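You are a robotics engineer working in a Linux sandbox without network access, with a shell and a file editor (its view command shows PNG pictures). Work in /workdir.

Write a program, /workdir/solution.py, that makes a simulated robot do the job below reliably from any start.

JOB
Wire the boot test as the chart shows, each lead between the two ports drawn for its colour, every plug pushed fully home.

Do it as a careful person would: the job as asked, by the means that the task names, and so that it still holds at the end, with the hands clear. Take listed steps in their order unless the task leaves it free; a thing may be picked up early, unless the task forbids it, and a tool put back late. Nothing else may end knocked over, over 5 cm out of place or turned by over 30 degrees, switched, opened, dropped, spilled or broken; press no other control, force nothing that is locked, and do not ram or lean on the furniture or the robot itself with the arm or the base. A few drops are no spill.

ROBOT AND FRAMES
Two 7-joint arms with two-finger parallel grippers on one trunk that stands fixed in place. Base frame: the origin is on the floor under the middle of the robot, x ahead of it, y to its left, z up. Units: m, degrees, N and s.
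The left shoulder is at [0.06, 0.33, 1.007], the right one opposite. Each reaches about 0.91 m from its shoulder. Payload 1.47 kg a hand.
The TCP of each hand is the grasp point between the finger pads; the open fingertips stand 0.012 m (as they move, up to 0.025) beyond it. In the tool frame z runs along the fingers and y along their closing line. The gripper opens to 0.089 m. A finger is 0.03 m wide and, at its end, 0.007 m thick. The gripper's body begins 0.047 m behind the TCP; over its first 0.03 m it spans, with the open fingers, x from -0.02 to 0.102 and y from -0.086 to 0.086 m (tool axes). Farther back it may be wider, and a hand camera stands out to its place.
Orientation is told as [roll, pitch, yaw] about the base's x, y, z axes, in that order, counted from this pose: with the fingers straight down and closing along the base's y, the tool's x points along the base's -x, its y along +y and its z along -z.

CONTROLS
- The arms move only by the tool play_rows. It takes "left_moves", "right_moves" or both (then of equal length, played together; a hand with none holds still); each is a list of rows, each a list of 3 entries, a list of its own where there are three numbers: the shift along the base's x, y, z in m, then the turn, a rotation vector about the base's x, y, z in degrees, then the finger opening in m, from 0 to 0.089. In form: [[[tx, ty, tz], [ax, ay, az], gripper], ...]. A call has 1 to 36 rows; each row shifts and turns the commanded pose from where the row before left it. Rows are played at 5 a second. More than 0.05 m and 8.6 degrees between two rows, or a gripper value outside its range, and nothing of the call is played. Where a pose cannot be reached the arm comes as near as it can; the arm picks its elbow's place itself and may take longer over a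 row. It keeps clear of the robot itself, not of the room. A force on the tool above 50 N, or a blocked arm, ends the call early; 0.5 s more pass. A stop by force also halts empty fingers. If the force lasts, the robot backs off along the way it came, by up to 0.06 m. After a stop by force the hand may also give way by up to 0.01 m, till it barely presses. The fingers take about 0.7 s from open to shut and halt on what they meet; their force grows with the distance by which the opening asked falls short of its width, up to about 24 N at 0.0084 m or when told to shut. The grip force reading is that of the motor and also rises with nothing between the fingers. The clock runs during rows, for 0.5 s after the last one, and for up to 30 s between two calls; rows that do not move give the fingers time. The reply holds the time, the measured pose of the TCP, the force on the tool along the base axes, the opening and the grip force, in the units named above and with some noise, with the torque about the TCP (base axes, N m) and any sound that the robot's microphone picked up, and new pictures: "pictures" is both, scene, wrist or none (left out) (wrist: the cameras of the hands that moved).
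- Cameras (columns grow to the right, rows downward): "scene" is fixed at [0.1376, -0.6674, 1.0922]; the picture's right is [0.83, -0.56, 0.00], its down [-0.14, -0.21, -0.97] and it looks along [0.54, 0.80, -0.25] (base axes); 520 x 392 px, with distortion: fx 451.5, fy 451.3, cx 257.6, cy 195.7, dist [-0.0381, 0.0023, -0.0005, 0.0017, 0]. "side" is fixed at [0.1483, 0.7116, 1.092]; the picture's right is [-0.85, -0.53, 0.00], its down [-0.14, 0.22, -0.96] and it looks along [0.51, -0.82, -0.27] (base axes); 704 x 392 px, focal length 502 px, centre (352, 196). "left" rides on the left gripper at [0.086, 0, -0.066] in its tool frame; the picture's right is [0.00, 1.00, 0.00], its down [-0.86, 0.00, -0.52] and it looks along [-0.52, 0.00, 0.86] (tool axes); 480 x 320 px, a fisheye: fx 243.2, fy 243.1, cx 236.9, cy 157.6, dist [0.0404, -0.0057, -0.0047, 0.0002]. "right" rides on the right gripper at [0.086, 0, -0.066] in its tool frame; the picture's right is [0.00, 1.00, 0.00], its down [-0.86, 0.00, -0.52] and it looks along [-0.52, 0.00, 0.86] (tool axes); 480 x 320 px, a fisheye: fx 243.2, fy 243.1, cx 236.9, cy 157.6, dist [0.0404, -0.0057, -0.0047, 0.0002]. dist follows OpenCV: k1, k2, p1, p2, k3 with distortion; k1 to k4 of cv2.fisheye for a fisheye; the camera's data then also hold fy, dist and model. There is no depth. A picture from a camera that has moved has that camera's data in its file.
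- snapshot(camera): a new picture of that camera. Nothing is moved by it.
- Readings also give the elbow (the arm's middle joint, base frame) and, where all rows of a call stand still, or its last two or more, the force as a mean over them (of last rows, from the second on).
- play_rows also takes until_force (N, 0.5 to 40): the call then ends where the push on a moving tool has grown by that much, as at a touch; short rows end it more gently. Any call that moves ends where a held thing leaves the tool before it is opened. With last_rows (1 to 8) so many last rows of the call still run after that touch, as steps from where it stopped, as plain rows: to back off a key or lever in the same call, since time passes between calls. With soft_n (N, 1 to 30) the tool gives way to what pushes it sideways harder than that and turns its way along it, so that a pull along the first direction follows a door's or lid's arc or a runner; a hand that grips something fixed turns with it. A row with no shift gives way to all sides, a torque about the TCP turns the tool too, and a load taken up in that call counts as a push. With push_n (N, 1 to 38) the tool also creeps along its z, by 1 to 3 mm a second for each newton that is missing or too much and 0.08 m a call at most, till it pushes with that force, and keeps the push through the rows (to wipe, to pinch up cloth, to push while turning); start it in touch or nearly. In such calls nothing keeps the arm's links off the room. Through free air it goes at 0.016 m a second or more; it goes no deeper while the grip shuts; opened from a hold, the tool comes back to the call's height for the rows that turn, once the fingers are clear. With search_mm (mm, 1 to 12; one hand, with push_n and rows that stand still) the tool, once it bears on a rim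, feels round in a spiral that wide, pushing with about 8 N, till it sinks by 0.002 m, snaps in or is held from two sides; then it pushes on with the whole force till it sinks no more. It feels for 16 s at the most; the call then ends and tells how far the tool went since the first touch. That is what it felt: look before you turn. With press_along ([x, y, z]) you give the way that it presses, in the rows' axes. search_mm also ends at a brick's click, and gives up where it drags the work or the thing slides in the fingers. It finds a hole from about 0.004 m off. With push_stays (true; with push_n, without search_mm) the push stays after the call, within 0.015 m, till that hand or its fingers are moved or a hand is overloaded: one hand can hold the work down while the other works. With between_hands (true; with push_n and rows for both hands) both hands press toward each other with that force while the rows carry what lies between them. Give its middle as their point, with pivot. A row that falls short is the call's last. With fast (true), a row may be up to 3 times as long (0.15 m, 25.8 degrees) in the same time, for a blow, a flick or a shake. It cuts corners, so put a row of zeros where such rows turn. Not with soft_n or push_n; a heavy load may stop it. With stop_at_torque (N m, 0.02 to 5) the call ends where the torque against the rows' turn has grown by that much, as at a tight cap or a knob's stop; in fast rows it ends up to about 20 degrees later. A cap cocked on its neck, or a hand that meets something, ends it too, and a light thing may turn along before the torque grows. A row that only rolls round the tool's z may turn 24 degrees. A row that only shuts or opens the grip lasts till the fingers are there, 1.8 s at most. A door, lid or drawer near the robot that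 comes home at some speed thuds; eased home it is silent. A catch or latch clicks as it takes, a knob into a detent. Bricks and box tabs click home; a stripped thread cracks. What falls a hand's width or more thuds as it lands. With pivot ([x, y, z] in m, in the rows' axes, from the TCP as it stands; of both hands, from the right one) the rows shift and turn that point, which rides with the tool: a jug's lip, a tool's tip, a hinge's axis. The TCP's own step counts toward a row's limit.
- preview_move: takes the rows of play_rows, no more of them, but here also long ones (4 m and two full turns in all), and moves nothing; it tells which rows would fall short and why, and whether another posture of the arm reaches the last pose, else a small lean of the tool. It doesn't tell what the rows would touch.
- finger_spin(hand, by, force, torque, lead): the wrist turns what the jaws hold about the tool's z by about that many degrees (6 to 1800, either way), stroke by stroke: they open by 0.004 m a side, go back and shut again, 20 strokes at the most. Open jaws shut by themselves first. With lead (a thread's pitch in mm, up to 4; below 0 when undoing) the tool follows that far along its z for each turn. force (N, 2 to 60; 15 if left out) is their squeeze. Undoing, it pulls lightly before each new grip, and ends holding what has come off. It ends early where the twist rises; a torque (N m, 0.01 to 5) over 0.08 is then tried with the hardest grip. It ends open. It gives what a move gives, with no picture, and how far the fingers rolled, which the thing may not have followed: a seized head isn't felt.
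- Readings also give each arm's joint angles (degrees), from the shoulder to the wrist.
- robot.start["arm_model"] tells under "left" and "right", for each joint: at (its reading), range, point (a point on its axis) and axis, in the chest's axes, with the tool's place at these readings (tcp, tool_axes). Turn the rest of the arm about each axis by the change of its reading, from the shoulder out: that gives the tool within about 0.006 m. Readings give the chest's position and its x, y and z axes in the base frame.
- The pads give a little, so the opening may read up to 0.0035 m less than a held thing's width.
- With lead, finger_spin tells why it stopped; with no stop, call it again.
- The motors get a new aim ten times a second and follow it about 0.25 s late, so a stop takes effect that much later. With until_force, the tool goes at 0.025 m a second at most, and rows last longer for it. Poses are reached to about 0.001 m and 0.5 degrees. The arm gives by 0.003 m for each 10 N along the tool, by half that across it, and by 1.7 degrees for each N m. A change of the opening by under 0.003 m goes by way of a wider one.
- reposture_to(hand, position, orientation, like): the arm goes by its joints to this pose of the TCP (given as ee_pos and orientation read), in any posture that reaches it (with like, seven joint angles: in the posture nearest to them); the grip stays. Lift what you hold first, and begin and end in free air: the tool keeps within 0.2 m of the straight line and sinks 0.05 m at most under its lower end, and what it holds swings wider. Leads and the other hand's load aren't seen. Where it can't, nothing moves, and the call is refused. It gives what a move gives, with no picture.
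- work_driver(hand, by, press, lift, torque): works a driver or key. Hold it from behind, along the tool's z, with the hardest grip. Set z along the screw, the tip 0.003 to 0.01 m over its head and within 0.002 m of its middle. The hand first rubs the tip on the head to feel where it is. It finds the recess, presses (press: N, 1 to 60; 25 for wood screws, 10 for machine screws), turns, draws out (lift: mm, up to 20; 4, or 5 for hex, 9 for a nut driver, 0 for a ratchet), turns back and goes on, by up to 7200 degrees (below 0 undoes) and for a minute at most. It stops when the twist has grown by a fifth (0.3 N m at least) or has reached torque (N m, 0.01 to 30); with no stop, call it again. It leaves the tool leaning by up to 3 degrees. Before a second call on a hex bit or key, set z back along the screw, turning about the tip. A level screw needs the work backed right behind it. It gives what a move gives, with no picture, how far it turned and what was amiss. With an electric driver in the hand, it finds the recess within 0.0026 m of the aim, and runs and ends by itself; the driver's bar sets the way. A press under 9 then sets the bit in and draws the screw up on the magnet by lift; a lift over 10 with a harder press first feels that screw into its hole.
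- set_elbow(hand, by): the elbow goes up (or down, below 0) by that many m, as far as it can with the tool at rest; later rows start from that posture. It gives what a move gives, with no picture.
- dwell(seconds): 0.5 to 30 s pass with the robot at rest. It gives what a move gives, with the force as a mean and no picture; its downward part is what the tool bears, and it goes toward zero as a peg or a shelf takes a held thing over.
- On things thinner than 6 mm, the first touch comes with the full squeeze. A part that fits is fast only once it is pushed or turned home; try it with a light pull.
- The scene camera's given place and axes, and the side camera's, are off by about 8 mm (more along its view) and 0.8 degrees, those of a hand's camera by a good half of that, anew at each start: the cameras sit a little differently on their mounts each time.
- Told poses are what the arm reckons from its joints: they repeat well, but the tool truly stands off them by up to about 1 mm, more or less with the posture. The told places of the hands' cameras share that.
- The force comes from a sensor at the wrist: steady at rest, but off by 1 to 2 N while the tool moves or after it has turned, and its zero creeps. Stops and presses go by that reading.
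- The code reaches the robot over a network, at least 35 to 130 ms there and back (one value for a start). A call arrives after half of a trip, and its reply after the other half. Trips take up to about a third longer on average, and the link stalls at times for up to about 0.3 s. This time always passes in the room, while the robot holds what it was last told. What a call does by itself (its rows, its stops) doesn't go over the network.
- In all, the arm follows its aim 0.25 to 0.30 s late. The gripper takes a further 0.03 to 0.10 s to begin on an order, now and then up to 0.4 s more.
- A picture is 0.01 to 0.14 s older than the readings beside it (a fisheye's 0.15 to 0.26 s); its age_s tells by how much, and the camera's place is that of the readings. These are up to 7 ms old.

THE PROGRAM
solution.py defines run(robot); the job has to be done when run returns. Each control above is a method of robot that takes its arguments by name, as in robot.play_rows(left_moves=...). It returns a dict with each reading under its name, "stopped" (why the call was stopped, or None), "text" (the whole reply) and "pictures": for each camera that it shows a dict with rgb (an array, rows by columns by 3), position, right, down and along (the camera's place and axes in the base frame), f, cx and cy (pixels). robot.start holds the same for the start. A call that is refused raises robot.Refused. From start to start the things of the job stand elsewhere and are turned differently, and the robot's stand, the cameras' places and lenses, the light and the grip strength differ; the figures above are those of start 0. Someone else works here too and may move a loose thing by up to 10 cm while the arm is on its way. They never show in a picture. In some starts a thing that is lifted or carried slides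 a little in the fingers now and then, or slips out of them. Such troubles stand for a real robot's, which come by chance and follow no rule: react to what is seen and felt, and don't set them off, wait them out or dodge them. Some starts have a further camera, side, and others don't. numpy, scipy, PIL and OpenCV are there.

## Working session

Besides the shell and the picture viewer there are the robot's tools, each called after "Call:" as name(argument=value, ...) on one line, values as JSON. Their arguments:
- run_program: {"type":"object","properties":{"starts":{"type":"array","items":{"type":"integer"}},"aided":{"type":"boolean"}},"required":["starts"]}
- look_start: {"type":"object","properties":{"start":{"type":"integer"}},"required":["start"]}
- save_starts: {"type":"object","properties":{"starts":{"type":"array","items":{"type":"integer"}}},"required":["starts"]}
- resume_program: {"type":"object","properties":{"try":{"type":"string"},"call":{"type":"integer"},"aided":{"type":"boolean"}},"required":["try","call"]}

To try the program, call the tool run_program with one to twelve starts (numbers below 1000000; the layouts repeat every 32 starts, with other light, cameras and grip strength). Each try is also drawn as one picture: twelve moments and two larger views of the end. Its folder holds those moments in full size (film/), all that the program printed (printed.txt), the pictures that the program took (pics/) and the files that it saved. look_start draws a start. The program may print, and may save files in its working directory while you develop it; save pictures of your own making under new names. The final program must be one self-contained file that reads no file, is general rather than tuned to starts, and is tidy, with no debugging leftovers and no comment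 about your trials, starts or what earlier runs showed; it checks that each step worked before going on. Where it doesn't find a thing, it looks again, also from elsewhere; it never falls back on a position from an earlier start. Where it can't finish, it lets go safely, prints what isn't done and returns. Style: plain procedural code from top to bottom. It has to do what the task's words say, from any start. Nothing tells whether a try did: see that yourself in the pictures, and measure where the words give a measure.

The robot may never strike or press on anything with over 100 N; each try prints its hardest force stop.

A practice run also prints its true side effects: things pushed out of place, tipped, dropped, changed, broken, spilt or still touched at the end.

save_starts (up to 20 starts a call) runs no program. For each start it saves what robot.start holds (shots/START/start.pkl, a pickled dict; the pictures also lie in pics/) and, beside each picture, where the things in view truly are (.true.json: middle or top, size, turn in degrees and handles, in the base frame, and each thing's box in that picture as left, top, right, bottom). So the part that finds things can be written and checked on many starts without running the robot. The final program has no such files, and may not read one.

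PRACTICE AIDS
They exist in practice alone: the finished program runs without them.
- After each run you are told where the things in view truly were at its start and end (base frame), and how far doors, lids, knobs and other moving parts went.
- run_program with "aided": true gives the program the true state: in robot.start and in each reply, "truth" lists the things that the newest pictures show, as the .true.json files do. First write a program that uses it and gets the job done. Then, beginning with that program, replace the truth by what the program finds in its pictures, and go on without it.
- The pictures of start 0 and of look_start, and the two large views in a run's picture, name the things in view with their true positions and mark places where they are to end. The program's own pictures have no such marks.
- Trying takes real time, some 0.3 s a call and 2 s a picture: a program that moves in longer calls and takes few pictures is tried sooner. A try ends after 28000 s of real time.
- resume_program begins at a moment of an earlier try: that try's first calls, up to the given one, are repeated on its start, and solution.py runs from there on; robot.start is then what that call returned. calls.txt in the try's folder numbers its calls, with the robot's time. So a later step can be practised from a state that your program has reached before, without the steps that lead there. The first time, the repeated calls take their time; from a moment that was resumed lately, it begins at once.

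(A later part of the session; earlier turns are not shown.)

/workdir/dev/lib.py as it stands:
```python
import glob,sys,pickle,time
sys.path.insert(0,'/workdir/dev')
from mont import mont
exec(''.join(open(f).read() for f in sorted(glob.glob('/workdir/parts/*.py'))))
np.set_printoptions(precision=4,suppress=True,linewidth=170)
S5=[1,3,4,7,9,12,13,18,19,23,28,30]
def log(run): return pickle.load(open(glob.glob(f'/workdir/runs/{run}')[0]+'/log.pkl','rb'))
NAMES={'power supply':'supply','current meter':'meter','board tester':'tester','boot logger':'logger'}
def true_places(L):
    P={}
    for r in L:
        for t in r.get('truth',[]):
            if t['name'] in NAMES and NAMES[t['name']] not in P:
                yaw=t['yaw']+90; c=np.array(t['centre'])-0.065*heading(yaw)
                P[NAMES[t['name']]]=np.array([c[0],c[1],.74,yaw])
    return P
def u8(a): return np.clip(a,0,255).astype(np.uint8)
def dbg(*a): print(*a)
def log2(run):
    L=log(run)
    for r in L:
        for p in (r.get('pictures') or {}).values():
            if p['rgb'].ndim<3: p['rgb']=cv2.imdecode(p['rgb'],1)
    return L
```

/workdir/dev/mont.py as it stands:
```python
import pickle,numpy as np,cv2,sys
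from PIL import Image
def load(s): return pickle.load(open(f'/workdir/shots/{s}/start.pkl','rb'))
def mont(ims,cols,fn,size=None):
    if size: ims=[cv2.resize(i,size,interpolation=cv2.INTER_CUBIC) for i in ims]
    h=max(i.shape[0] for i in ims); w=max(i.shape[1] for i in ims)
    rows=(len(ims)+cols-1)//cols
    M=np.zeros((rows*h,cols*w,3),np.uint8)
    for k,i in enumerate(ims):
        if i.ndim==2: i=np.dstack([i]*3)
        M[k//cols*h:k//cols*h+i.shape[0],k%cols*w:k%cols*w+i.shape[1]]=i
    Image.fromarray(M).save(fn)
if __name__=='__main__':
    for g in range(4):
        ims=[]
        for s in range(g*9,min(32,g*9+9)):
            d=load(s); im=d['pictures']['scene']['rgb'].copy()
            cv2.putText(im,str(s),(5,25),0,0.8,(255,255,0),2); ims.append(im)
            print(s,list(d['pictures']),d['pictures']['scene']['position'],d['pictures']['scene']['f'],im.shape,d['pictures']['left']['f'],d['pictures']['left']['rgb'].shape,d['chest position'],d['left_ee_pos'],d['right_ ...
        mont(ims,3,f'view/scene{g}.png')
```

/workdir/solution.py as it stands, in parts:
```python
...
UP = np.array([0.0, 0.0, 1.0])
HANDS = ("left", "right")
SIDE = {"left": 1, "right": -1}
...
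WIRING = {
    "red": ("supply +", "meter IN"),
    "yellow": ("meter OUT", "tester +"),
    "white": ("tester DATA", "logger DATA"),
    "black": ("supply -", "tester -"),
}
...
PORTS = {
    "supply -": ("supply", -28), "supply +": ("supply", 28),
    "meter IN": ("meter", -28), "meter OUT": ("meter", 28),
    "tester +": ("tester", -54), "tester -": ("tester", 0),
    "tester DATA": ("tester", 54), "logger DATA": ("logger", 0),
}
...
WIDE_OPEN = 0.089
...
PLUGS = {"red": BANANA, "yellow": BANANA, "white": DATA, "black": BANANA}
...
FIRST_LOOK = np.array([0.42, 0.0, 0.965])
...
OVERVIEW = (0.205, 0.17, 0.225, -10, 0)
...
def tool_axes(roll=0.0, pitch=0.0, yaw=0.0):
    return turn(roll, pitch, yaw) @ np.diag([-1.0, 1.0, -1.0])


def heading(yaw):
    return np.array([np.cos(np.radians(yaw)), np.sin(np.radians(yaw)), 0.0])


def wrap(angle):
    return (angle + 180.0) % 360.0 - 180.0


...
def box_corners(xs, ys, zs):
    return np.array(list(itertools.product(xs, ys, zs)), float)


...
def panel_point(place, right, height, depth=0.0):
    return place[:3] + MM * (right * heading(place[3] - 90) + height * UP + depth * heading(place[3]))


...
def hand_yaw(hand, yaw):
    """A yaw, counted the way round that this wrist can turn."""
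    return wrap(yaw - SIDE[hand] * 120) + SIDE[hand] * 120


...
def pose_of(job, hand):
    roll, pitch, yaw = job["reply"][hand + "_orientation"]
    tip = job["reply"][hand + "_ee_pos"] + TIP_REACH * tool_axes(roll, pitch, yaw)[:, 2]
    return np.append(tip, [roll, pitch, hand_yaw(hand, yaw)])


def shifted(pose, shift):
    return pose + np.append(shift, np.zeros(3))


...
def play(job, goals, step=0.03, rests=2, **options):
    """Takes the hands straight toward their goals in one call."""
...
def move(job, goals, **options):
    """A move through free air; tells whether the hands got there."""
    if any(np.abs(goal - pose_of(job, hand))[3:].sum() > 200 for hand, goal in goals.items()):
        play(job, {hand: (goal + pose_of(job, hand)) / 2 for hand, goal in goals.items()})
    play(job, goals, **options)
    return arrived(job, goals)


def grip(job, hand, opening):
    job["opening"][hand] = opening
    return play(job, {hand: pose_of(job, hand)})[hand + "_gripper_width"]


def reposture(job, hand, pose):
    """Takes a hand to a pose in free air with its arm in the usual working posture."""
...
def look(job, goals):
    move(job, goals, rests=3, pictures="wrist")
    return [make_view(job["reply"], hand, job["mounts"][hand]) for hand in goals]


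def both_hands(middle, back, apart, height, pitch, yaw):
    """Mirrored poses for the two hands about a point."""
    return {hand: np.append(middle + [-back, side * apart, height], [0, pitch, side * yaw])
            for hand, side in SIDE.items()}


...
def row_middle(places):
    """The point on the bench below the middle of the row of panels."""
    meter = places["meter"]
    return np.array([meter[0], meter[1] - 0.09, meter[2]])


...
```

View /workdir/view/a.png

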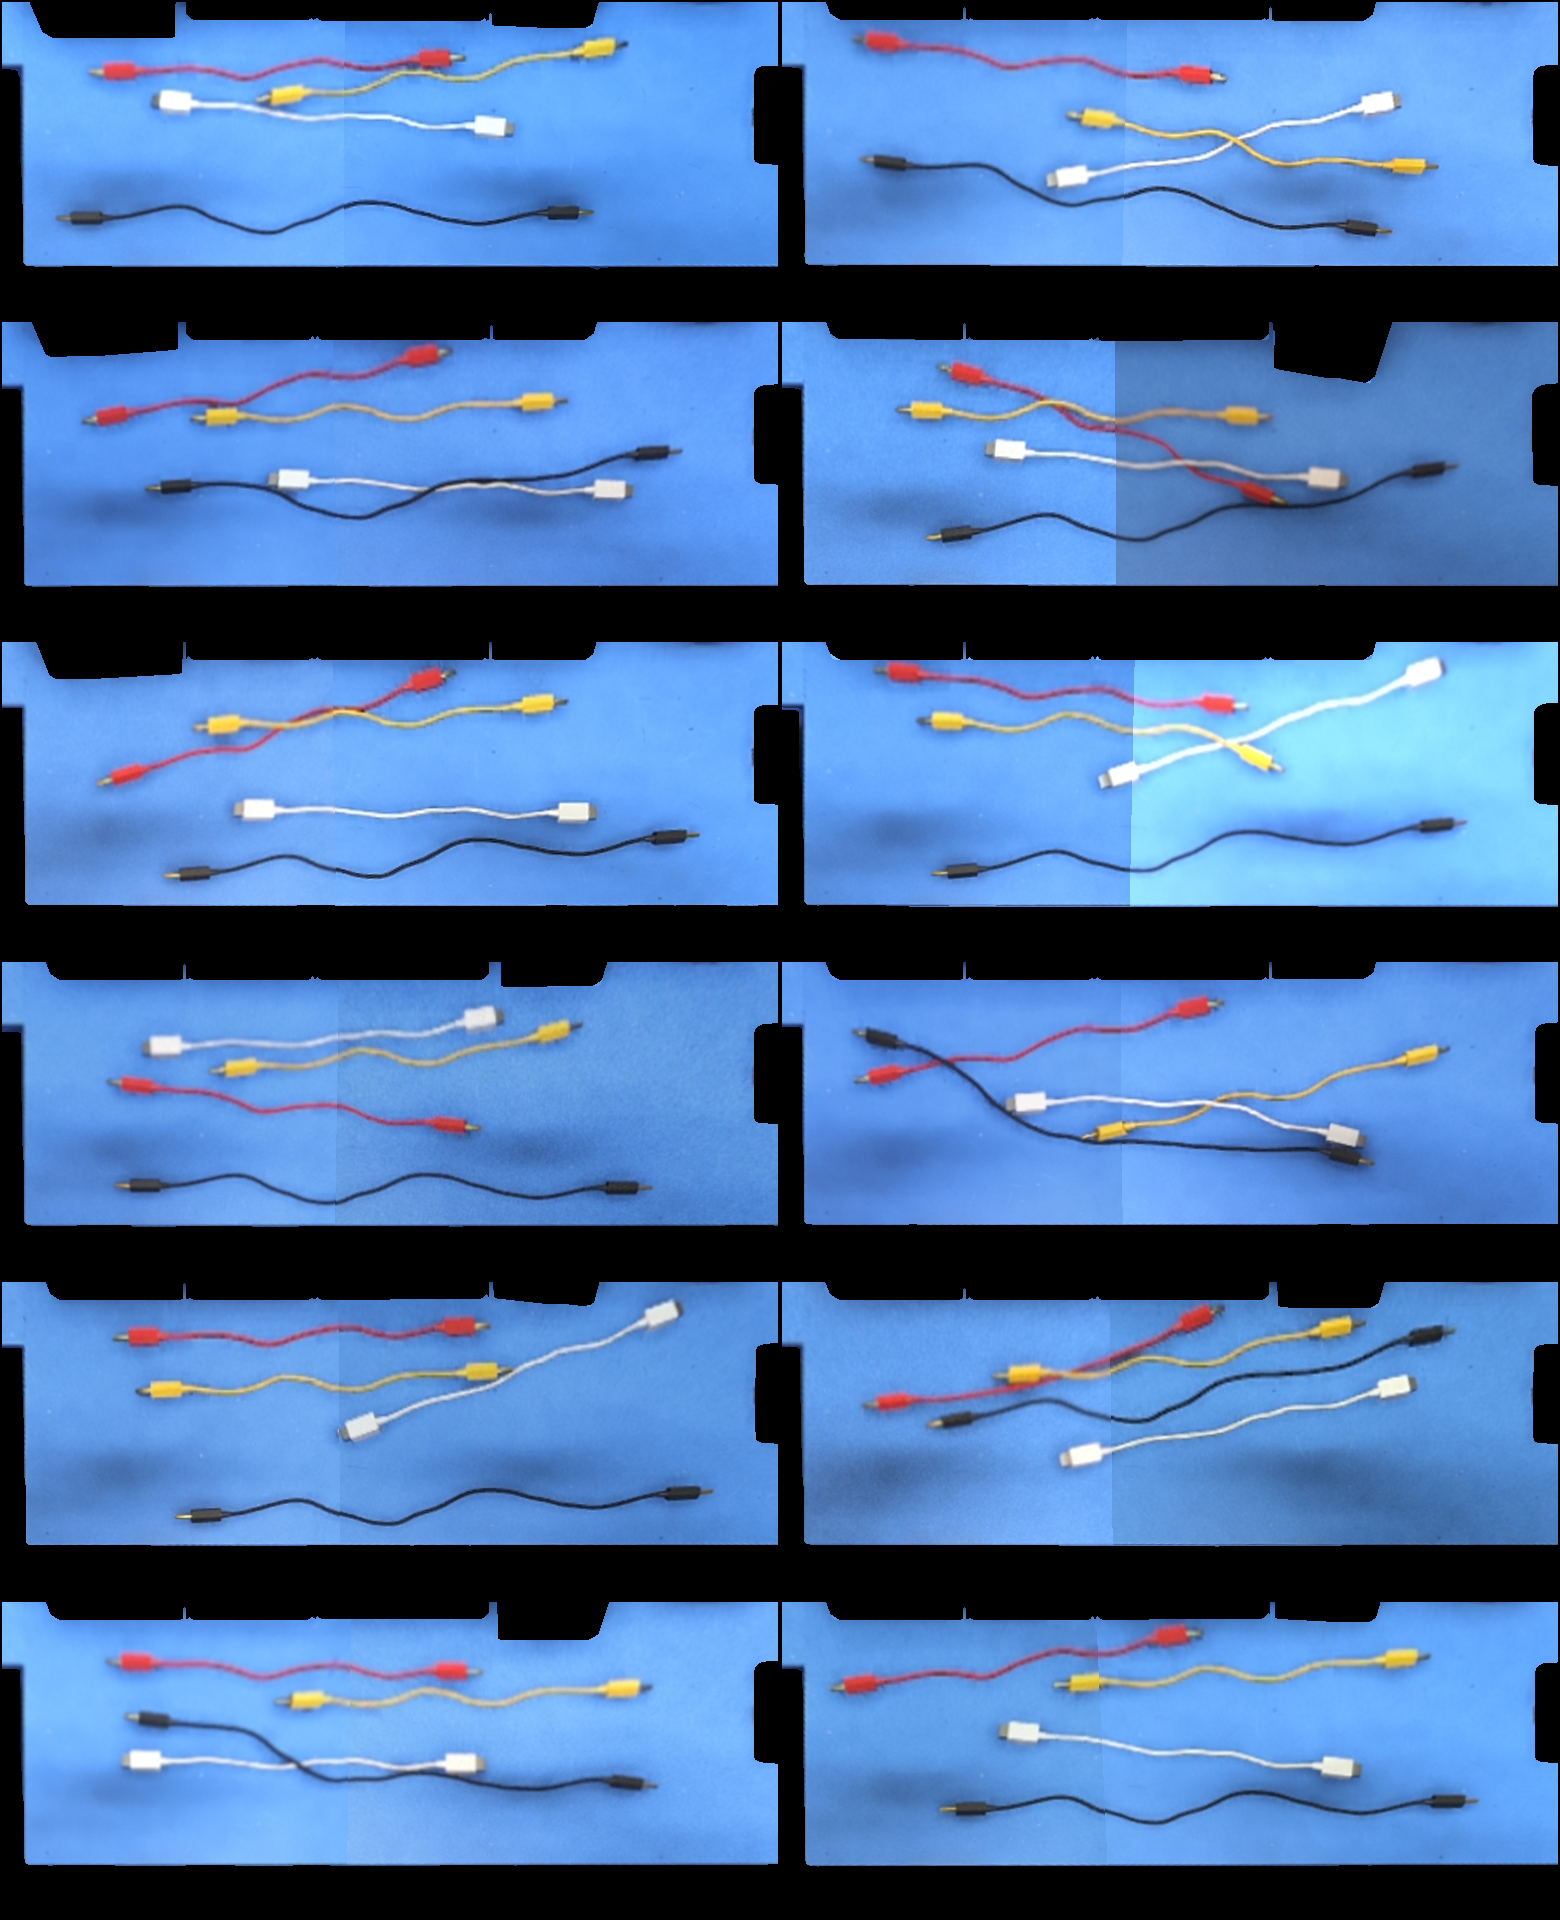

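```bash
cd /workdir && cat > dev/x1.py <<'E'
NAMES={'power supply':'supply','current meter':'meter','board tester':'tester','boot logger':'logger'}
def tplaces():
    P={}
    for r in _LOG:
        for t in r.get('truth',[]):
            if t['name'] in NAMES:
                yaw=t['yaw']+90; c=np.array(t['centre'])-0.065*heading(yaw)
                P[NAMES[t['name']]]=np.array([c[0],c[1],.74,yaw])
    return P
def tplugs(c):
    r=[r for r in _LOG if r.get('truth')][-1]
    return sorted([dict(colour=c,yaw=wrap(t['yaw']+90),at=np.array(t['centre'])-heading(t['yaw']+90)*PLUGS[c]['pin']/2) for t in r['truth'] if t['name']==c+' plug'],key=lambda p:-p['at'][1])
def xtake(job,hand,plug,roll=0):
    sh=PLUGS[plug['colour']]; op=sh['width']+(.012 if roll==0 else .008)
    pose=np.append(plug['at']-.008*heading(plug['yaw']),[roll,-5,hand_yaw(hand,plug['yaw'])]); pose[2]=.74+sh['thickness']/2
    ax=tool_axes(*pose[3:]); f=ax[:,2]
    low=(box_corners((-.015,.015),(-op/2-.007,op/2+.007),(0,))@ax.T)[:,2].min()
    pose=shifted(pose,f*(sh['thickness']/2+low)/-f[2])
    job['opening'][hand]=.05
    look(job,{hand:shifted(pose,-.06*f)})
    job['opening'][hand]=op
    move(job,{hand:shifted(pose,-.018*f)},rests=0)
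    play(job,{hand:shifted(pose,.0015*f)},step=.004,until_force=10)
    p=pose_of(job,hand); dbg('landed',(p-pose)*1000)
    move(job,{hand:shifted(p,.0007*UP)}); move(job,{hand:shifted(p,.0007*UP)})
    grip(job,hand,0)
    p=pose_of(job,hand)
    job['held'][hand]=dict(sh,up=.74+sh['thickness']/2-p[2])
def xport(job,hand,port,gap):
    n,r=PORTS[port]; pl=job['places'][n]; h=job['held'][hand]
    return np.append(panel_point(pl,r,42-h['up']*1000,-23-gap),[0,-5,pl[3]])
def xinsert(job,hand,port):
    h=job['held'][hand]
    look(job,{hand:xport(job,hand,port,h['pin']*1000+8)})
    move(job,{hand:xport(job,hand,port,h['pin']*1000+4)})
    play(job,{hand:xport(job,hand,port,-7)},step=.003,until_force=22,pictures='wrist')
    p=pose_of(job,hand); dbg('in',port,(p-xport(job,hand,port,0))*1000)
    f=np.array(job['reply'][hand+'_wrist_force'])
    move(job,{hand:shifted(p,[f[0]*.0003,0,0])})
    grip(job,hand,.03)
    move(job,{hand:shifted(p,[-.01,0,.05])})
    move(job,{hand:shifted(p,[-.06,.14*SIDE[hand],.1])})
def xbring(job,colour,first):
    face=job['places']['meter'][0]
    move(job,{h:shifted(pose_of(job,h),.04*UP) for h in HANDS},step=.015)
    g={h:pose_of(job,h) for h in HANDS}
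    for h in HANDS: g[h][[0,2,3,5]]=face-.19,.81,0,90*SIDE[h]
    move(job,g,step=.02)
    y={h:xport(job,h,p,0)[1] for h,p in zip(HANDS,WIRING[colour])}
    sep=max(y['left']-y['right'],.17)
    mid=y[first]-SIDE[first]*sep/2
    move(job,{h:np.array([face-.15,mid+SIDE[h]*(sep+.09)/2,.85,0,-5,45*SIDE[h]]) for h in HANDS},step=.02)
    look(job,{h:np.array([face-(.08 if h==first else .11),mid+SIDE[h]*sep/2,.81,0,-5,0]) for h in HANDS})
def run(robot):
    start = robot.start
    job = dict(robot=robot, reply=start, opening=dict.fromkeys(HANDS, WIDE_OPEN), mounts={hand: np.zeros(6) for hand in HANDS},held={})
    for hand, pose in both_hands(FIRST_LOOK, 0, 0.2, 0.03, -10, 0).items():
        reposture(job, hand, pose)
    look(job,both_hands(FIRST_LOOK, 0, 0.2, 0.03, -10, 0))
    job['places']=tplaces()
    def over():
        job['opening']=dict.fromkeys(HANDS, WIDE_OPEN)
        move(job, both_hands(row_middle(job['places']), *OVERVIEW),pictures='both')
    body(job,over)
E
cat parts/*.py dev/x1.py - dev/spy.py > solution.py <<'E'
def body(job,over):
    for c,first in (('white','right'),('red','left'),('black','left')):
        over()
        for h,p in zip(HANDS,tplugs(c)): xtake(job,h,p,15 if (c,h)==('white','right') else 0)
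        xbring(job,c,first)
        for h in sorted(HANDS,key=lambda h:h!=first):
            port=WIRING[c][HANDS.index(h)]
            if (c,h)==('white','left'):
                p=xport(job,h,port,100); p[1]+=.03
                move(job,{h:p}); p[2]=.7435; move(job,{h:p},step=.01); grip(job,h,.03); move(job,{h:shifted(p,.06*UP)})
                over(); h='right'
                xtake(job,h,tplugs(c)[0]); move(job,{h:shifted(pose_of(job,h),.04*UP)})
            move(job,{h:xport(job,h,port,45)})
            xinsert(job,h,port)
    over()
E
cat > dev/show.py <<'E'
from lib import *
L=log(sys.argv[1]); a=int(sys.argv[2]) if len(sys.argv)>2 else 0; b=int(sys.argv[3]) if len(sys.argv)>3 else 9999
n=0
for r in L:
    n=r.get('n',n)
    if not a<=n<=b: continue
    if 'note' in r: print('   #',r['note']); continue
    if 'args' not in r or len(sys.argv)>4: continue
    hs=[h for h in HANDS if h+'_moves' in r['args'] or r['args'].get('hand')==h]
    ex={k:v for k,v in r.items() if not k.startswith(('left_','right_','chest')) and k not in ('text','truth','pictures','args','who','call','n','time') and v is not None}
    o=[]
    for h in hs:
        p=pose_of({'reply':r},h)
        o.append('%s %.1f %.1f %.1f|%.0f %.0f %.0f F%s g%.1f'%(h[0],*(p[:3]*1000-[0,0,740]),*p[3:],np.round(r[h+'_wrist_force']).astype(int).tolist(),r[h+'_gripper_width']*1000))
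    print(n,'/'.join(r['who'].split('/')[-2:]),' '.join(o),'P' if r.get('pictures') else '',str(ex)[:200] if ex else '')
E
```

```text
(no output)
```

Call:
run_program(starts=[38], aided=true)

```text
start 38: the program ran to its end; ended at 205 s after 115 calls; force stops 0; side effects: none; picture: runs/007_start38/film.png
truly, at the start (base frame, m): red lead middle [0.513, 0.018, 0.742]; red plug middle [0.534, 0.182, 0.746], turned -7.0 degrees; red plug middle [0.493, -0.147, 0.746], turned 173.0 degrees; yellow lead middle [0.565, -0.085, 0.742]; yellow plug middle [0.549, 0.08, 0.746], turned 7.0 degrees; yellow plug middle [0.588, -0.249, 0.746], turned -165.0 degrees; white lead middle [0.582, -0.012, 0.742]; white plug middle [0.572, 0.15, 0.744], turned 3.0 degrees; white plug middle [0.6, -0.173, 0.744], turned -170.0 degrees; black lead middle [0.432, -0.071, 0.742]; black plug middle [0.433, 0.174, 0.746], turned 0.0 degrees; black plug middle [0.431, -0.318, 0.746], turned 180.0 degrees; power supply middle [0.715, 0.195, 0.795], turned -90.0 degrees; current meter middle [0.715, 0.062, 0.788], turned -90.0 degrees; boot logger middle [0.708, -0.239, 0.788], turned -89.0 degrees; address label middle [0.68, -0.385, 0.815], turned -90.0 degrees
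truly, at the end (base frame, m): red lead middle [0.55, 0.134, 0.768]; red plug middle [0.643, 0.167, 0.782], turned -90.0 degrees; red plug middle [0.644, 0.091, 0.782], turned -90.0 degrees; yellow lead middle [0.565, -0.085, 0.742]; yellow plug middle [0.549, 0.08, 0.746], turned 7.0 degrees; yellow plug middle [0.588, -0.249, 0.746], turned -167.0 degrees; white lead middle [0.543, -0.174, 0.767]; white plug middle [0.639, -0.145, 0.783], turned -90.0 degrees; white plug middle [0.62, -0.165, 0.749], turned -120.0 degrees; black lead middle [0.539, 0.063, 0.759]; black plug middle [0.643, 0.223, 0.782], turned -90.0 degrees; black plug middle [0.643, -0.091, 0.782], turned -90.0 degrees; boot logger middle [0.708, -0.239, 0.788], turned -89.0 degrees; power supply middle [0.715, 0.195, 0.795], turned -90.0 degrees; address label middle [0.68, -0.385, 0.815], turned -90.0 degrees; current meter middle [0.716, 0.062, 0.788], turned -90.0 degrees
truly, parts that move: brown mailer left inner wall turns from 90 (shut) to 0 (open) degrees: -0 at the start, -0 to -0 on the way, -0 at the end; brown mailer left wall top turns from 90 (shut) to 0 (open) degrees: -0 at the start, -0 to -0 on the way, -0 at the end; brown mailer left front ear turns from 90 (shut) to 0 (open) degrees: -0 at the start, -0 to -0 on the way, -0 at the end
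```

```bash
cd /workdir && python dev/show.py 007_start38
```

```text
1 reposture l 420.1 200.5 255.0|0 -10 0 F[0, 0, 0] g88.7  
2 reposture r 420.1 -200.0 255.1|0 -10 0 F[0, 0, 0] g88.7  
3 look/move l 418.8 200.2 254.8|0 -10 0 F[0, 0, 0] g88.7 r 419.9 -200.1 254.7|-0 -10 0 F[0, 0, 0] g88.7 P {"left joints allow a turn about the tool's z of": [70.0, -360.0], "right joints allow a turn about the tool's z of": [360.0, -70.0]}
4 over/move l 445.4 141.5 225.4|-0 -10 0 F[0, 0, 0] g88.7 r 445.3 -197.7 225.7|-0 -10 -0 F[0, 0, 0] g88.7 P {"left joints allow a turn about the tool's z of": [30.0, -360.0], "right joints allow a turn about the tool's z of": [360.0, -60.0]}
5 look/move l 572.8 132.7 61.2|0 -5 93 F[0, -1, 1] g50.0 P {"left joints allow a turn about the tool's z of": [120.0, -270.0]}
6 xtake/move l 573.2 136.1 19.7|0 -5 93 F[0, -1, 1] g28.8  {"left joints allow a turn about the tool's z of": [140.0, -270.0]}
7 body/xtake l 572.4 138.7 1.3|0 -5 93 F[-2, 1, 5] g29.2  {"left joints allow a turn about the tool's z of": [150.0, -270.0]}
   # landed [-0.2061, 0.9333, -0.0159, 100.0, 100.0, 300.0]
8 xtake/move l 572.4 138.7 1.3|0 -5 93 F[-2, 1, 5] g29.2  {"left joints allow a turn about the tool's z of": [150.0, -270.0]}
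9 xtake/move l 572.4 138.7 1.4|0 -5 93 F[-1, 0, 3] g28.8  {"left joints allow a turn about the tool's z of": [150.0, -270.0]}
10 xtake/grip l 573.0 138.7 1.7|0 -5 93 F[0, 0, 3] g17.3  {"left joints allow a turn about the tool's z of": [150.0, -270.0]}
11 look/move r 580.5 -158.3 63.9|15 -5 -80 F[0, 0, 0] g50.0 P {"right joints allow a turn about the tool's z of": [300.0, -140.0]}
12 xtake/move r 593.4 -160.2 23.2|15 -5 -80 F[0, 0, 0] g24.8  {"right joints allow a turn about the tool's z of": [300.0, -140.0]}
13 body/xtake r 597.5 -159.9 5.7|15 -5 -80 F[0, 1, 2] g24.8  {"right joints allow a turn about the tool's z of": [300.0, -140.0]}
   # landed [0.1703, 0.6782, -0.6062, -100.0, 100.0, -200.0]
14 xtake/move r 597.3 -160.5 5.8|15 -5 -80 F[0, 0, 1] g24.8  {"right joints allow a turn about the tool's z of": [300.0, -140.0]}
15 xtake/move r 597.4 -160.1 5.8|15 -5 -80 F[0, 0, 1] g24.8  {"right joints allow a turn about the tool's z of": [300.0, -140.0]}
16 xtake/grip r 597.6 -159.9 6.6|15 -5 -80 F[0, 0, 2] g0.0  {"right joints allow a turn about the tool's z of": [300.0, -140.0]}
17 xbring/move l 572.1 138.4 40.9|0 -5 93 F[0, 0, 0] g16.7 r 598.0 -159.7 45.8|15 -5 -80 F[0, 1, 0] g0.0  {"left joints allow a turn about the tool's z of": [150.0, -270.0], "right joints allow a turn about the tool's z of": [300.0, -130.0]}
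18 xbring/move l 460.7 138.4 68.9|0 -5 90 F[0, 0, 0] g16.7 r 459.4 -160.1 70.2|-0 -5 -90 F[0, 0, 0] g0.0  {"left joints allow a turn about the tool's z of": [120.0, -240.0], "right joints allow a turn about the tool's z of": [240.0, -110.0]}
19 xbring/move l 500.0 -25.3 110.7|-0 -5 45 F[0, 0, 0] g17.3 r 500.4 -285.3 109.7|0 -5 -45 F[0, 0, 0] g0.0  {"left joints allow a turn about the tool's z of": [90.0, -300.0], "right joints allow a turn about the tool's z of": [290.0, -50.0]}
20 look/move l 540.0 -70.9 69.7|0 -5 -0 F[0, 1, -1] g17.3 r 570.1 -240.3 70.1|0 -5 -0 F[0, 1, 0] g0.0 P {"left joints allow a turn about the tool's z of": [60.0, -340.0], "right joints allow a turn about the tool's z of": [360.0, -10.0]}
21 body/move r 574.8 -242.0 44.3|-0 -5 1 F[0, 0, 0] g0.0  {"right joints allow a turn about the tool's z of": [360.0, -40.0]}
22 look/move r 602.5 -240.9 43.7|-0 -5 1 F[0, 0, 0] g0.0 P {"right joints allow a turn about the tool's z of": [360.0, -40.0]}
23 xinsert/move r 607.2 -240.5 44.8|-0 -5 1 F[0, 0, 0] g0.0  {"right joints allow a turn about the tool's z of": [360.0, -40.0]}
24 body/xinsert r 627.2 -240.2 43.6|0 -5 1 F[0, 0, 0] g0.0 P {"right joints allow a turn about the tool's z of": [360.0, -40.0]}
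   # in logger DATA [7.151, 0.3269, -0.526, 100.0, -200.0, 200.0]
25 xinsert/move r 627.1 -240.2 43.5|0 -5 1 F[0, 0, 0] g0.0  {"right joints allow a turn about the tool's z of": [360.0, -40.0]}
26 xinsert/grip r 627.1 -240.2 43.5|0 -5 1 F[0, 0, 0] g30.1  {"right joints allow a turn about the tool's z of": [360.0, -40.0]}
27 xinsert/move r 617.0 -240.4 93.7|0 -5 1 F[0, 0, 0] g30.1  {"right joints allow a turn about the tool's z of": [360.0, -10.0]}
28 xinsert/move r 567.7 -380.2 144.1|0 -5 1 F[0, 0, 0] g30.1  {"right joints allow a turn about the tool's z of": [360.0, -30.0]}
29 body/move l 526.9 -114.7 39.3|0 -5 -0 F[0, 1, -1] g17.3  {"left joints allow a turn about the tool's z of": [60.0, -340.0]}
30 body/move l 527.0 -115.5 4.3|0 -5 -0 F[0, 1, 1] g17.3  {"left joints allow a turn about the tool's z of": [60.0, -340.0]}
31 body/grip l 527.1 -115.7 3.4|-0 -5 -0 F[0, 1, 0] g30.1  {"left joints allow a turn about the tool's z of": [60.0, -340.0]}
32 body/move l 527.0 -114.6 63.8|0 -5 0 F[0, 1, -1] g30.1  {"left joints allow a turn about the tool's z of": [60.0, -340.0]}
33 over/move l 445.6 142.0 224.9|0 -10 0 F[0, 1, -1] g88.7 r 445.0 -197.5 224.4|0 -10 -0 F[0, 0, 0] g88.7 P {"left joints allow a turn about the tool's z of": [30.0, -360.0], "right joints allow a turn about the tool's z of": [330.0, -60.0]}
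34 look/move r 518.0 -105.6 61.3|-1 -5 22 F[1, 0, 0] g49.7 P {"right joints allow a turn about the tool's z of": [360.0, 0.0]}
35 xtake/move r 520.6 -105.1 39.6|-1 -5 22 F[0, 0, 0] g28.8  {'right hand out of reach, approached as far as the arm can': 'row 2 (row 2: joint 3, 7 at its end (1 is at the shoulder); short by 0.022 m and 2.0 degrees)', "right joints allow a turn about the tool
36 body/xtake r 522.5 -103.5 1.5|-1 -5 22 F[0, 1, 2] g28.8  {"right joints allow a turn about the tool's z of": [360.0, 0.0]}
   # landed [-1.1626, 1.1263, 0.2033, -1000.0, -300.0, -300.0]
37 xtake/move r 522.5 -103.8 1.5|-1 -5 22 F[0, 1, 2] g28.8  {"right joints allow a turn about the tool's z of": [360.0, 0.0]}
38 xtake/move r 523.1 -103.9 1.5|-1 -5 22 F[0, 0, 0] g28.8  {"right joints allow a turn about the tool's z of": [360.0, 0.0]}
39 xtake/grip r 522.9 -103.6 1.8|-1 -5 22 F[0, 0, 0] g17.3  {"right joints allow a turn about the tool's z of": [360.0, 0.0]}
40 body/move r 522.5 -103.8 41.6|-1 -5 22 F[0, -1, 0] g17.3  {"right joints allow a turn about the tool's z of": [360.0, 0.0]}
41 body/move r 582.5 -146.0 38.8|1 -5 0 F[0, 0, 0] g17.3  {"right joints allow a turn about the tool's z of": [360.0, -10.0]}
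42 look/move r 610.2 -144.5 39.5|0 -5 -0 F[0, 0, 0] g17.3 P {"right joints allow a turn about the tool's z of": [360.0, -10.0]}
43 xinsert/move r 613.6 -146.0 39.2|0 -5 0 F[0, 0, -1] g17.3  {"right joints allow a turn about the tool's z of": [360.0, -10.0]}
44 body/xinsert r 627.2 -145.0 40.3|-0 -4 0 F[-18, -3, 9] g17.3 P {"right joints allow a turn about the tool's z of": [360.0, -10.0], 'heard': 'snap'}
   # in tester DATA [0.1745, -0.0404, 0.9637, -100.0, 700.0, 100.0]
45 xinsert/move r 627.1 -145.0 40.0|-0 -5 0 F[-6, -2, 4] g16.7  {"right joints allow a turn about the tool's z of": [360.0, -10.0]}
46 xinsert/grip r 627.2 -145.1 39.9|0 -5 0 F[0, 0, 0] g30.1  {"right joints allow a turn about the tool's z of": [360.0, -10.0]}
47 xinsert/move r 619.0 -144.3 90.0|0 -4 0 F[0, 0, 0] g30.1  {"right joints allow a turn about the tool's z of": [360.0, -10.0]}
48 xinsert/move r 567.0 -285.3 140.5|-0 -5 0 F[0, 0, 0] g30.1  {"right joints allow a turn about the tool's z of": [360.0, 0.0]}
49 over/move l 445.1 142.5 224.7|-0 -10 0 F[1, 1, -1] g88.7 r 445.2 -198.1 224.6|-0 -10 -0 F[0, 0, 0] g88.7 P {"left joints allow a turn about the tool's z of": [30.0, -360.0], "right joints allow a turn about the tool's z of": [330.0, -60.0]}
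50 look/move l 531.5 161.3 61.7|0 -5 83 F[0, 0, 0] g49.7 P {"left joints allow a turn about the tool's z of": [110.0, -290.0]}
51 xtake/move l 532.4 164.9 19.2|0 -5 83 F[0, 0, 0] g25.6  {"left joints allow a turn about the tool's z of": [140.0, -290.0]}
52 body/xtake l 532.1 166.0 1.6|-0 -5 83 F[0, 0, 4] g25.9  {"left joints allow a turn about the tool's z of": [140.0, -290.0]}
   # landed [0.0386, -0.4854, 0.2884, -400.0, 0.0, 0.0]
53 xtake/move l 532.2 166.1 1.6|-0 -5 83 F[-1, 0, 3] g25.9  {"left joints allow a turn about the tool's z of": [140.0, -290.0]}
54 xtake/move l 532.2 166.1 1.6|-0 -5 83 F[-1, 0, 3] g25.9  {"left joints allow a turn about the tool's z of": [140.0, -290.0]}
55 xtake/grip l 531.7 166.6 1.7|-0 -5 83 F[-1, 1, 3] g13.7  {"left joints allow a turn about the tool's z of": [140.0, -290.0]}
56 look/move r 495.5 -126.4 60.7|0 -5 -97 F[0, 0, -1] g50.0 P {"right joints allow a turn about the tool's z of": [270.0, -120.0]}
57 xtake/move r 495.1 -130.4 19.2|-0 -5 -97 F[0, 0, 0] g25.6  {"right joints allow a turn about the tool's z of": [270.0, -120.0]}
58 body/xtake r 494.6 -130.8 1.3|-0 -5 -97 F[-2, 0, 4] g25.9  {"right joints allow a turn about the tool's z of": [270.0, -120.0]}
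   # landed [-0.2945, 0.7552, -0.0196, -100.0, 200.0, 100.0]
59 xtake/move r 494.6 -130.8 1.3|-0 -5 -97 F[-2, 0, 4] g25.9  {"right joints allow a turn about the tool's z of": [270.0, -120.0]}
60 xtake/move r 494.5 -130.8 1.4|-0 -5 -97 F[0, 0, 0] g25.6  {"right joints allow a turn about the tool's z of": [270.0, -120.0]}
61 xtake/grip r 494.6 -130.7 1.5|0 -5 -97 F[0, 0, 0] g14.0  {"right joints allow a turn about the tool's z of": [270.0, -120.0]}
62 xbring/move l 531.4 166.7 41.3|-0 -5 83 F[0, 0, 0] g13.7 r 494.8 -131.6 41.2|0 -5 -97 F[0, 0, 0] g14.0  {"left joints allow a turn about the tool's z of": [140.0, -290.0], "right joints allow a turn about the tool's z of": [270.0, -120.0]}
63 xbring/move l 460.1 166.6 69.5|0 -5 90 F[0, 0, 0] g13.7 r 459.2 -130.8 69.7|-0 -5 -90 F[0, 0, 0] g14.0  {"left joints allow a turn about the tool's z of": [110.0, -240.0], "right joints allow a turn about the tool's z of": [280.0, -110.0]}
64 xbring/move l 500.0 212.4 110.5|0 -5 45 F[0, 0, 0] g14.0 r 499.7 -48.4 109.6|0 -5 -45 F[0, 0, 0] g14.0  {"left joints allow a turn about the tool's z of": [60.0, -290.0], "right joints allow a turn about the tool's z of": [310.0, -70.0]}
65 look/move l 570.0 166.6 70.6|-0 -5 -0 F[0, 0, -1] g14.0 r 540.6 -2.6 70.7|0 -5 -0 F[0, 0, 0] g14.0 P {"left joints allow a turn about the tool's z of": [20.0, -360.0], "right joints allow a turn about the tool's z of": [360.0, -30.0]}
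66 body/move l 581.6 166.8 37.6|0 -5 0 F[0, 0, -1] g14.0  {"left joints allow a turn about the tool's z of": [50.0, -360.0]}
67 look/move l 603.6 167.1 37.6|-0 -5 0 F[0, 1, -1] g14.0 P {"left joints allow a turn about the tool's z of": [50.0, -360.0]}
68 xinsert/move l 606.4 166.8 37.3|0 -4 0 F[0, 1, -1] g14.0  {"left joints allow a turn about the tool's z of": [50.0, -360.0]}
69 body/xinsert l 627.5 166.7 37.9|0 -5 0 F[-15, 2, 6] g13.7 P {"left joints allow a turn about the tool's z of": [40.0, -360.0], 'heard': 'snap'}
   # in supply + [0.505, -0.2564, 0.1813, 100.0, 400.0, 0.0]
70 xinsert/move l 627.5 166.8 37.7|0 -5 0 F[-6, 0, 2] g13.7  {"left joints allow a turn about the tool's z of": [40.0, -360.0]}
71 xinsert/grip l 627.5 166.8 37.7|0 -5 0 F[0, 0, 0] g30.4  {"left joints allow a turn about the tool's z of": [40.0, -360.0]}
72 xinsert/move l 619.5 167.0 88.1|0 -5 0 F[0, 0, 0] g30.4  {"left joints allow a turn about the tool's z of": [20.0, -360.0]}
73 xinsert/move l 567.9 306.9 138.5|0 -5 -0 F[0, 0, 0] g30.4  {"left joints allow a turn about the tool's z of": [0.0, -350.0]}
74 body/move r 581.6 89.8 37.0|0 -5 0 F[0, 0, 0] g13.7  {"right joints allow a turn about the tool's z of": [340.0, -30.0]}
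75 look/move r 603.1 89.8 37.9|0 -5 -0 F[0, 0, 0] g13.7 P {"right joints allow a turn about the tool's z of": [340.0, -30.0]}
76 xinsert/move r 606.6 89.7 36.8|0 -5 0 F[0, 0, 0] g13.7  {"right joints allow a turn about the tool's z of": [340.0, -30.0]}
77 body/xinsert r 626.8 90.7 37.2|-1 -4 -0 F[0, 0, 0] g14.0 P {'stopped': "stopped in row 12 (right hand): the force on the tool changed by as much as was asked; the commanded pose now lies on the row's line, as far along as the tool got", "right joints allow a 
   # in meter IN [-0.1696, 0.735, -0.3124, -600.0, 800.0, -100.0]
78 xinsert/move r 626.8 90.7 37.2|-1 -4 -0 F[1, 1, 0] g14.0  {"right joints allow a turn about the tool's z of": [340.0, -30.0]}
79 xinsert/grip r 626.8 90.7 37.3|-1 -4 -0 F[0, 0, 0] g30.4  {"right joints allow a turn about the tool's z of": [340.0, -30.0]}
80 xinsert/move r 617.0 90.8 87.2|-1 -4 -0 F[0, 0, 0] g30.4  {"right joints allow a turn about the tool's z of": [340.0, -30.0]}
81 xinsert/move r 566.2 -49.3 136.7|-1 -4 -0 F[0, 0, 0] g30.4  {"right joints allow a turn about the tool's z of": [360.0, -20.0]}
82 over/move l 445.0 142.2 224.4|-0 -10 0 F[0, 0, 0] g88.7 r 445.1 -198.2 224.7|0 -10 0 F[0, 0, 0] g88.7 P {"left joints allow a turn about the tool's z of": [20.0, -360.0], "right joints allow a turn about the tool's z of": [330.0, -60.0]}
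83 look/move l 433.3 153.1 61.3|0 -5 90 F[0, -1, 0] g50.0 P {"left joints allow a turn about the tool's z of": [120.0, -230.0]}
84 xtake/move l 432.3 156.3 19.6|0 -5 90 F[0, -1, 0] g25.9  {"left joints allow a turn about the tool's z of": [150.0, -230.0]}
85 body/xtake l 433.3 158.8 1.5|-0 -5 90 F[-1, 0, 4] g25.9  {"left joints allow a turn about the tool's z of": [160.0, -230.0]}
   # landed [0.3474, 0.4248, 0.1841, -100.0, 100.0, -100.0]
86 xtake/move l 433.3 158.8 1.5|-0 -5 90 F[-1, 0, 4] g25.9  {"left joints allow a turn about the tool's z of": [160.0, -230.0]}
87 xtake/move l 433.1 159.0 1.5|-0 -5 90 F[-1, -1, 3] g25.9  {"left joints allow a turn about the tool's z of": [160.0, -230.0]}
88 xtake/grip l 433.2 158.5 1.6|-0 -5 90 F[-1, 0, 4] g14.0  {"left joints allow a turn about the tool's z of": [160.0, -230.0]}
89 look/move r 430.4 -297.1 61.2|0 -5 -90 F[0, 0, 0] g50.0 P {"right joints allow a turn about the tool's z of": [250.0, -100.0]}
90 xtake/move r 431.1 -301.0 19.6|-0 -5 -90 F[0, 0, 0] g25.9  {"right joints allow a turn about the tool's z of": [300.0, -90.0]}
91 body/xtake r 431.0 -301.9 1.4|0 -4 -90 F[-2, -1, 5] g25.9  {"right joints allow a turn about the tool's z of": [300.0, -100.0]}
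   # landed [0.0, 0.5491, 0.0697, 0.0, 500.0, 0.0]
92 xtake/move r 431.0 -301.8 1.4|0 -4 -90 F[-2, -1, 4] g25.9  {"right joints allow a turn about the tool's z of": [300.0, -100.0]}
93 xtake/move r 431.6 -302.7 1.4|0 -5 -90 F[0, 0, 1] g25.9  {"right joints allow a turn about the tool's z of": [300.0, -100.0]}
94 xtake/grip r 431.6 -302.7 1.7|0 -5 -90 F[0, 0, 1] g14.0  {"right joints allow a turn about the tool's z of": [300.0, -100.0]}
95 xbring/move l 433.2 159.4 40.5|-0 -5 90 F[0, 0, 0] g13.7 r 431.6 -302.3 40.9|0 -5 -90 F[1, 0, 0] g14.0  {"left joints allow a turn about the tool's z of": [150.0, -230.0], "right joints allow a turn about the tool's z of": [250.0, -100.0]}
96 xbring/move l 459.9 159.9 69.9|0 -5 90 F[0, 0, 0] g13.7 r 459.7 -302.3 69.7|-0 -5 -90 F[0, 0, 0] g14.0  {"left joints allow a turn about the tool's z of": [120.0, -230.0], "right joints allow a turn about the tool's z of": [250.0, -90.0]}
97 xbring/move l 499.8 267.4 110.9|0 -5 45 F[0, 0, -1] g14.0 r 500.0 -135.6 110.6|-0 -5 -45 F[0, 0, 0] g14.0  {"left joints allow a turn about the tool's z of": [50.0, -290.0], "right joints allow a turn about the tool's z of": [320.0, -60.0]}
98 look/move l 570.0 223.6 69.5|-0 -5 0 F[0, 1, -1] g14.0 r 539.9 -91.8 70.1|0 -5 -0 F[0, 0, 0] g14.0 P {"left joints allow a turn about the tool's z of": [50.0, -350.0], "right joints allow a turn about the tool's z of": [360.0, -20.0]}
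99 body/move l 582.2 222.7 38.0|0 -5 -0 F[0, 1, -1] g14.0  {"left joints allow a turn about the tool's z of": [50.0, -360.0]}
100 look/move l 603.1 222.9 37.1|0 -5 0 F[0, 1, -1] g14.0 P {"left joints allow a turn about the tool's z of": [40.0, -360.0]}
101 xinsert/move l 606.6 222.4 37.9|-0 -5 0 F[0, 1, -1] g14.0  {"left joints allow a turn about the tool's z of": [40.0, -360.0]}
102 body/xinsert l 627.5 223.0 37.4|-0 -4 -0 F[-15, 1, 6] g13.7 P {"left joints allow a turn about the tool's z of": [40.0, -360.0], 'heard': 'snap'}
   # in supply - [0.4744, -0.0469, -0.2137, -100.0, 700.0, -100.0]
103 xinsert/move l 627.4 223.0 37.2|0 -5 -0 F[-4, -1, 0] g13.7  {"left joints allow a turn about the tool's z of": [40.0, -360.0]}
104 xinsert/grip l 629.8 224.1 37.7|0 -5 -0 F[0, 0, 0] g30.4  {"left joints allow a turn about the tool's z of": [40.0, -360.0]}
105 xinsert/move l 616.8 223.1 87.5|-0 -4 0 F[0, 0, 0] g30.4  {"left joints allow a turn about the tool's z of": [40.0, -360.0]}
106 xinsert/move l 568.1 363.1 137.7|0 -4 0 F[0, 0, 0] g30.4  {"left joints allow a turn about the tool's z of": [0.0, -360.0]}
107 body/move r 580.8 -90.8 37.5|0 -5 -0 F[0, 0, 0] g13.7  {"right joints allow a turn about the tool's z of": [360.0, -20.0]}
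108 look/move r 603.4 -91.3 37.1|0 -5 0 F[0, 0, 0] g13.7 P {"right joints allow a turn about the tool's z of": [360.0, -20.0]}
109 xinsert/move r 607.7 -91.1 37.6|0 -5 -0 F[0, 0, 0] g13.7  {"right joints allow a turn about the tool's z of": [360.0, -20.0]}
110 body/xinsert r 628.0 -91.0 37.3|-0 -4 -0 F[-11, -2, 3] g13.7 P {"right joints allow a turn about the tool's z of": [360.0, -10.0], 'heard': 'snap'}
   # in tester - [1.0306, 0.0063, -0.4207, -200.0, 800.0, -200.0]
111 xinsert/move r 628.0 -91.0 37.2|-0 -4 -0 F[-5, -1, 0] g13.7  {"right joints allow a turn about the tool's z of": [360.0, -10.0]}
112 xinsert/grip r 628.0 -91.0 37.2|-0 -4 -0 F[0, 0, 0] g30.4  {"right joints allow a turn about the tool's z of": [360.0, -10.0]}
113 xinsert/move r 619.8 -90.8 88.7|-0 -5 -0 F[0, 0, 0] g30.4  {"right joints allow a turn about the tool's z of": [360.0, -20.0]}
114 xinsert/move r 567.8 -231.3 136.7|-0 -4 -0 F[0, 0, 0] g30.4  {"right joints allow a turn about the tool's z of": [360.0, 0.0]}
115 over/move l 444.4 141.4 225.6|0 -10 0 F[0, 0, 0] g88.7 r 445.6 -197.8 225.6|-0 -10 -0 F[0, 0, 0] g88.7 P {"left joints allow a turn about the tool's z of": [70.0, -320.0], "right joints allow a turn about the tool's z of": [330.0, -60.0]}
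   # cpu 0.9723
```

```bash
cd /workdir && sed -i "s/('left_','right_','chest')/('left_','right_','chest','left joints','right joints')/" dev/show.py
cat > dev/v2.py <<'E'
from lib import *
L={r['n']:r for r in log2(sys.argv[1]) if 'n' in r}
ims=[]
for a in sys.argv[3:]:
    n=int(a[:-1]); c={'l':'left','r':'right','s':'scene','d':'side'}[a[-1]]
    im=L[n]['pictures'][c]['rgb']; im=im[::-1,::-1].copy() if c in HANDS else im.copy()
    cv2.putText(im,a,(4,16),0,.5,(255,255,0),1); ims.append(im)
mont(ims,int(sys.argv[2]),'view/a.png')
E
python dev/v2.py 007_start38 3 33s 82s 115s 33r 115l 115r 42r 67l 100l 44r 69l 110r
```

```text
(no output)
```

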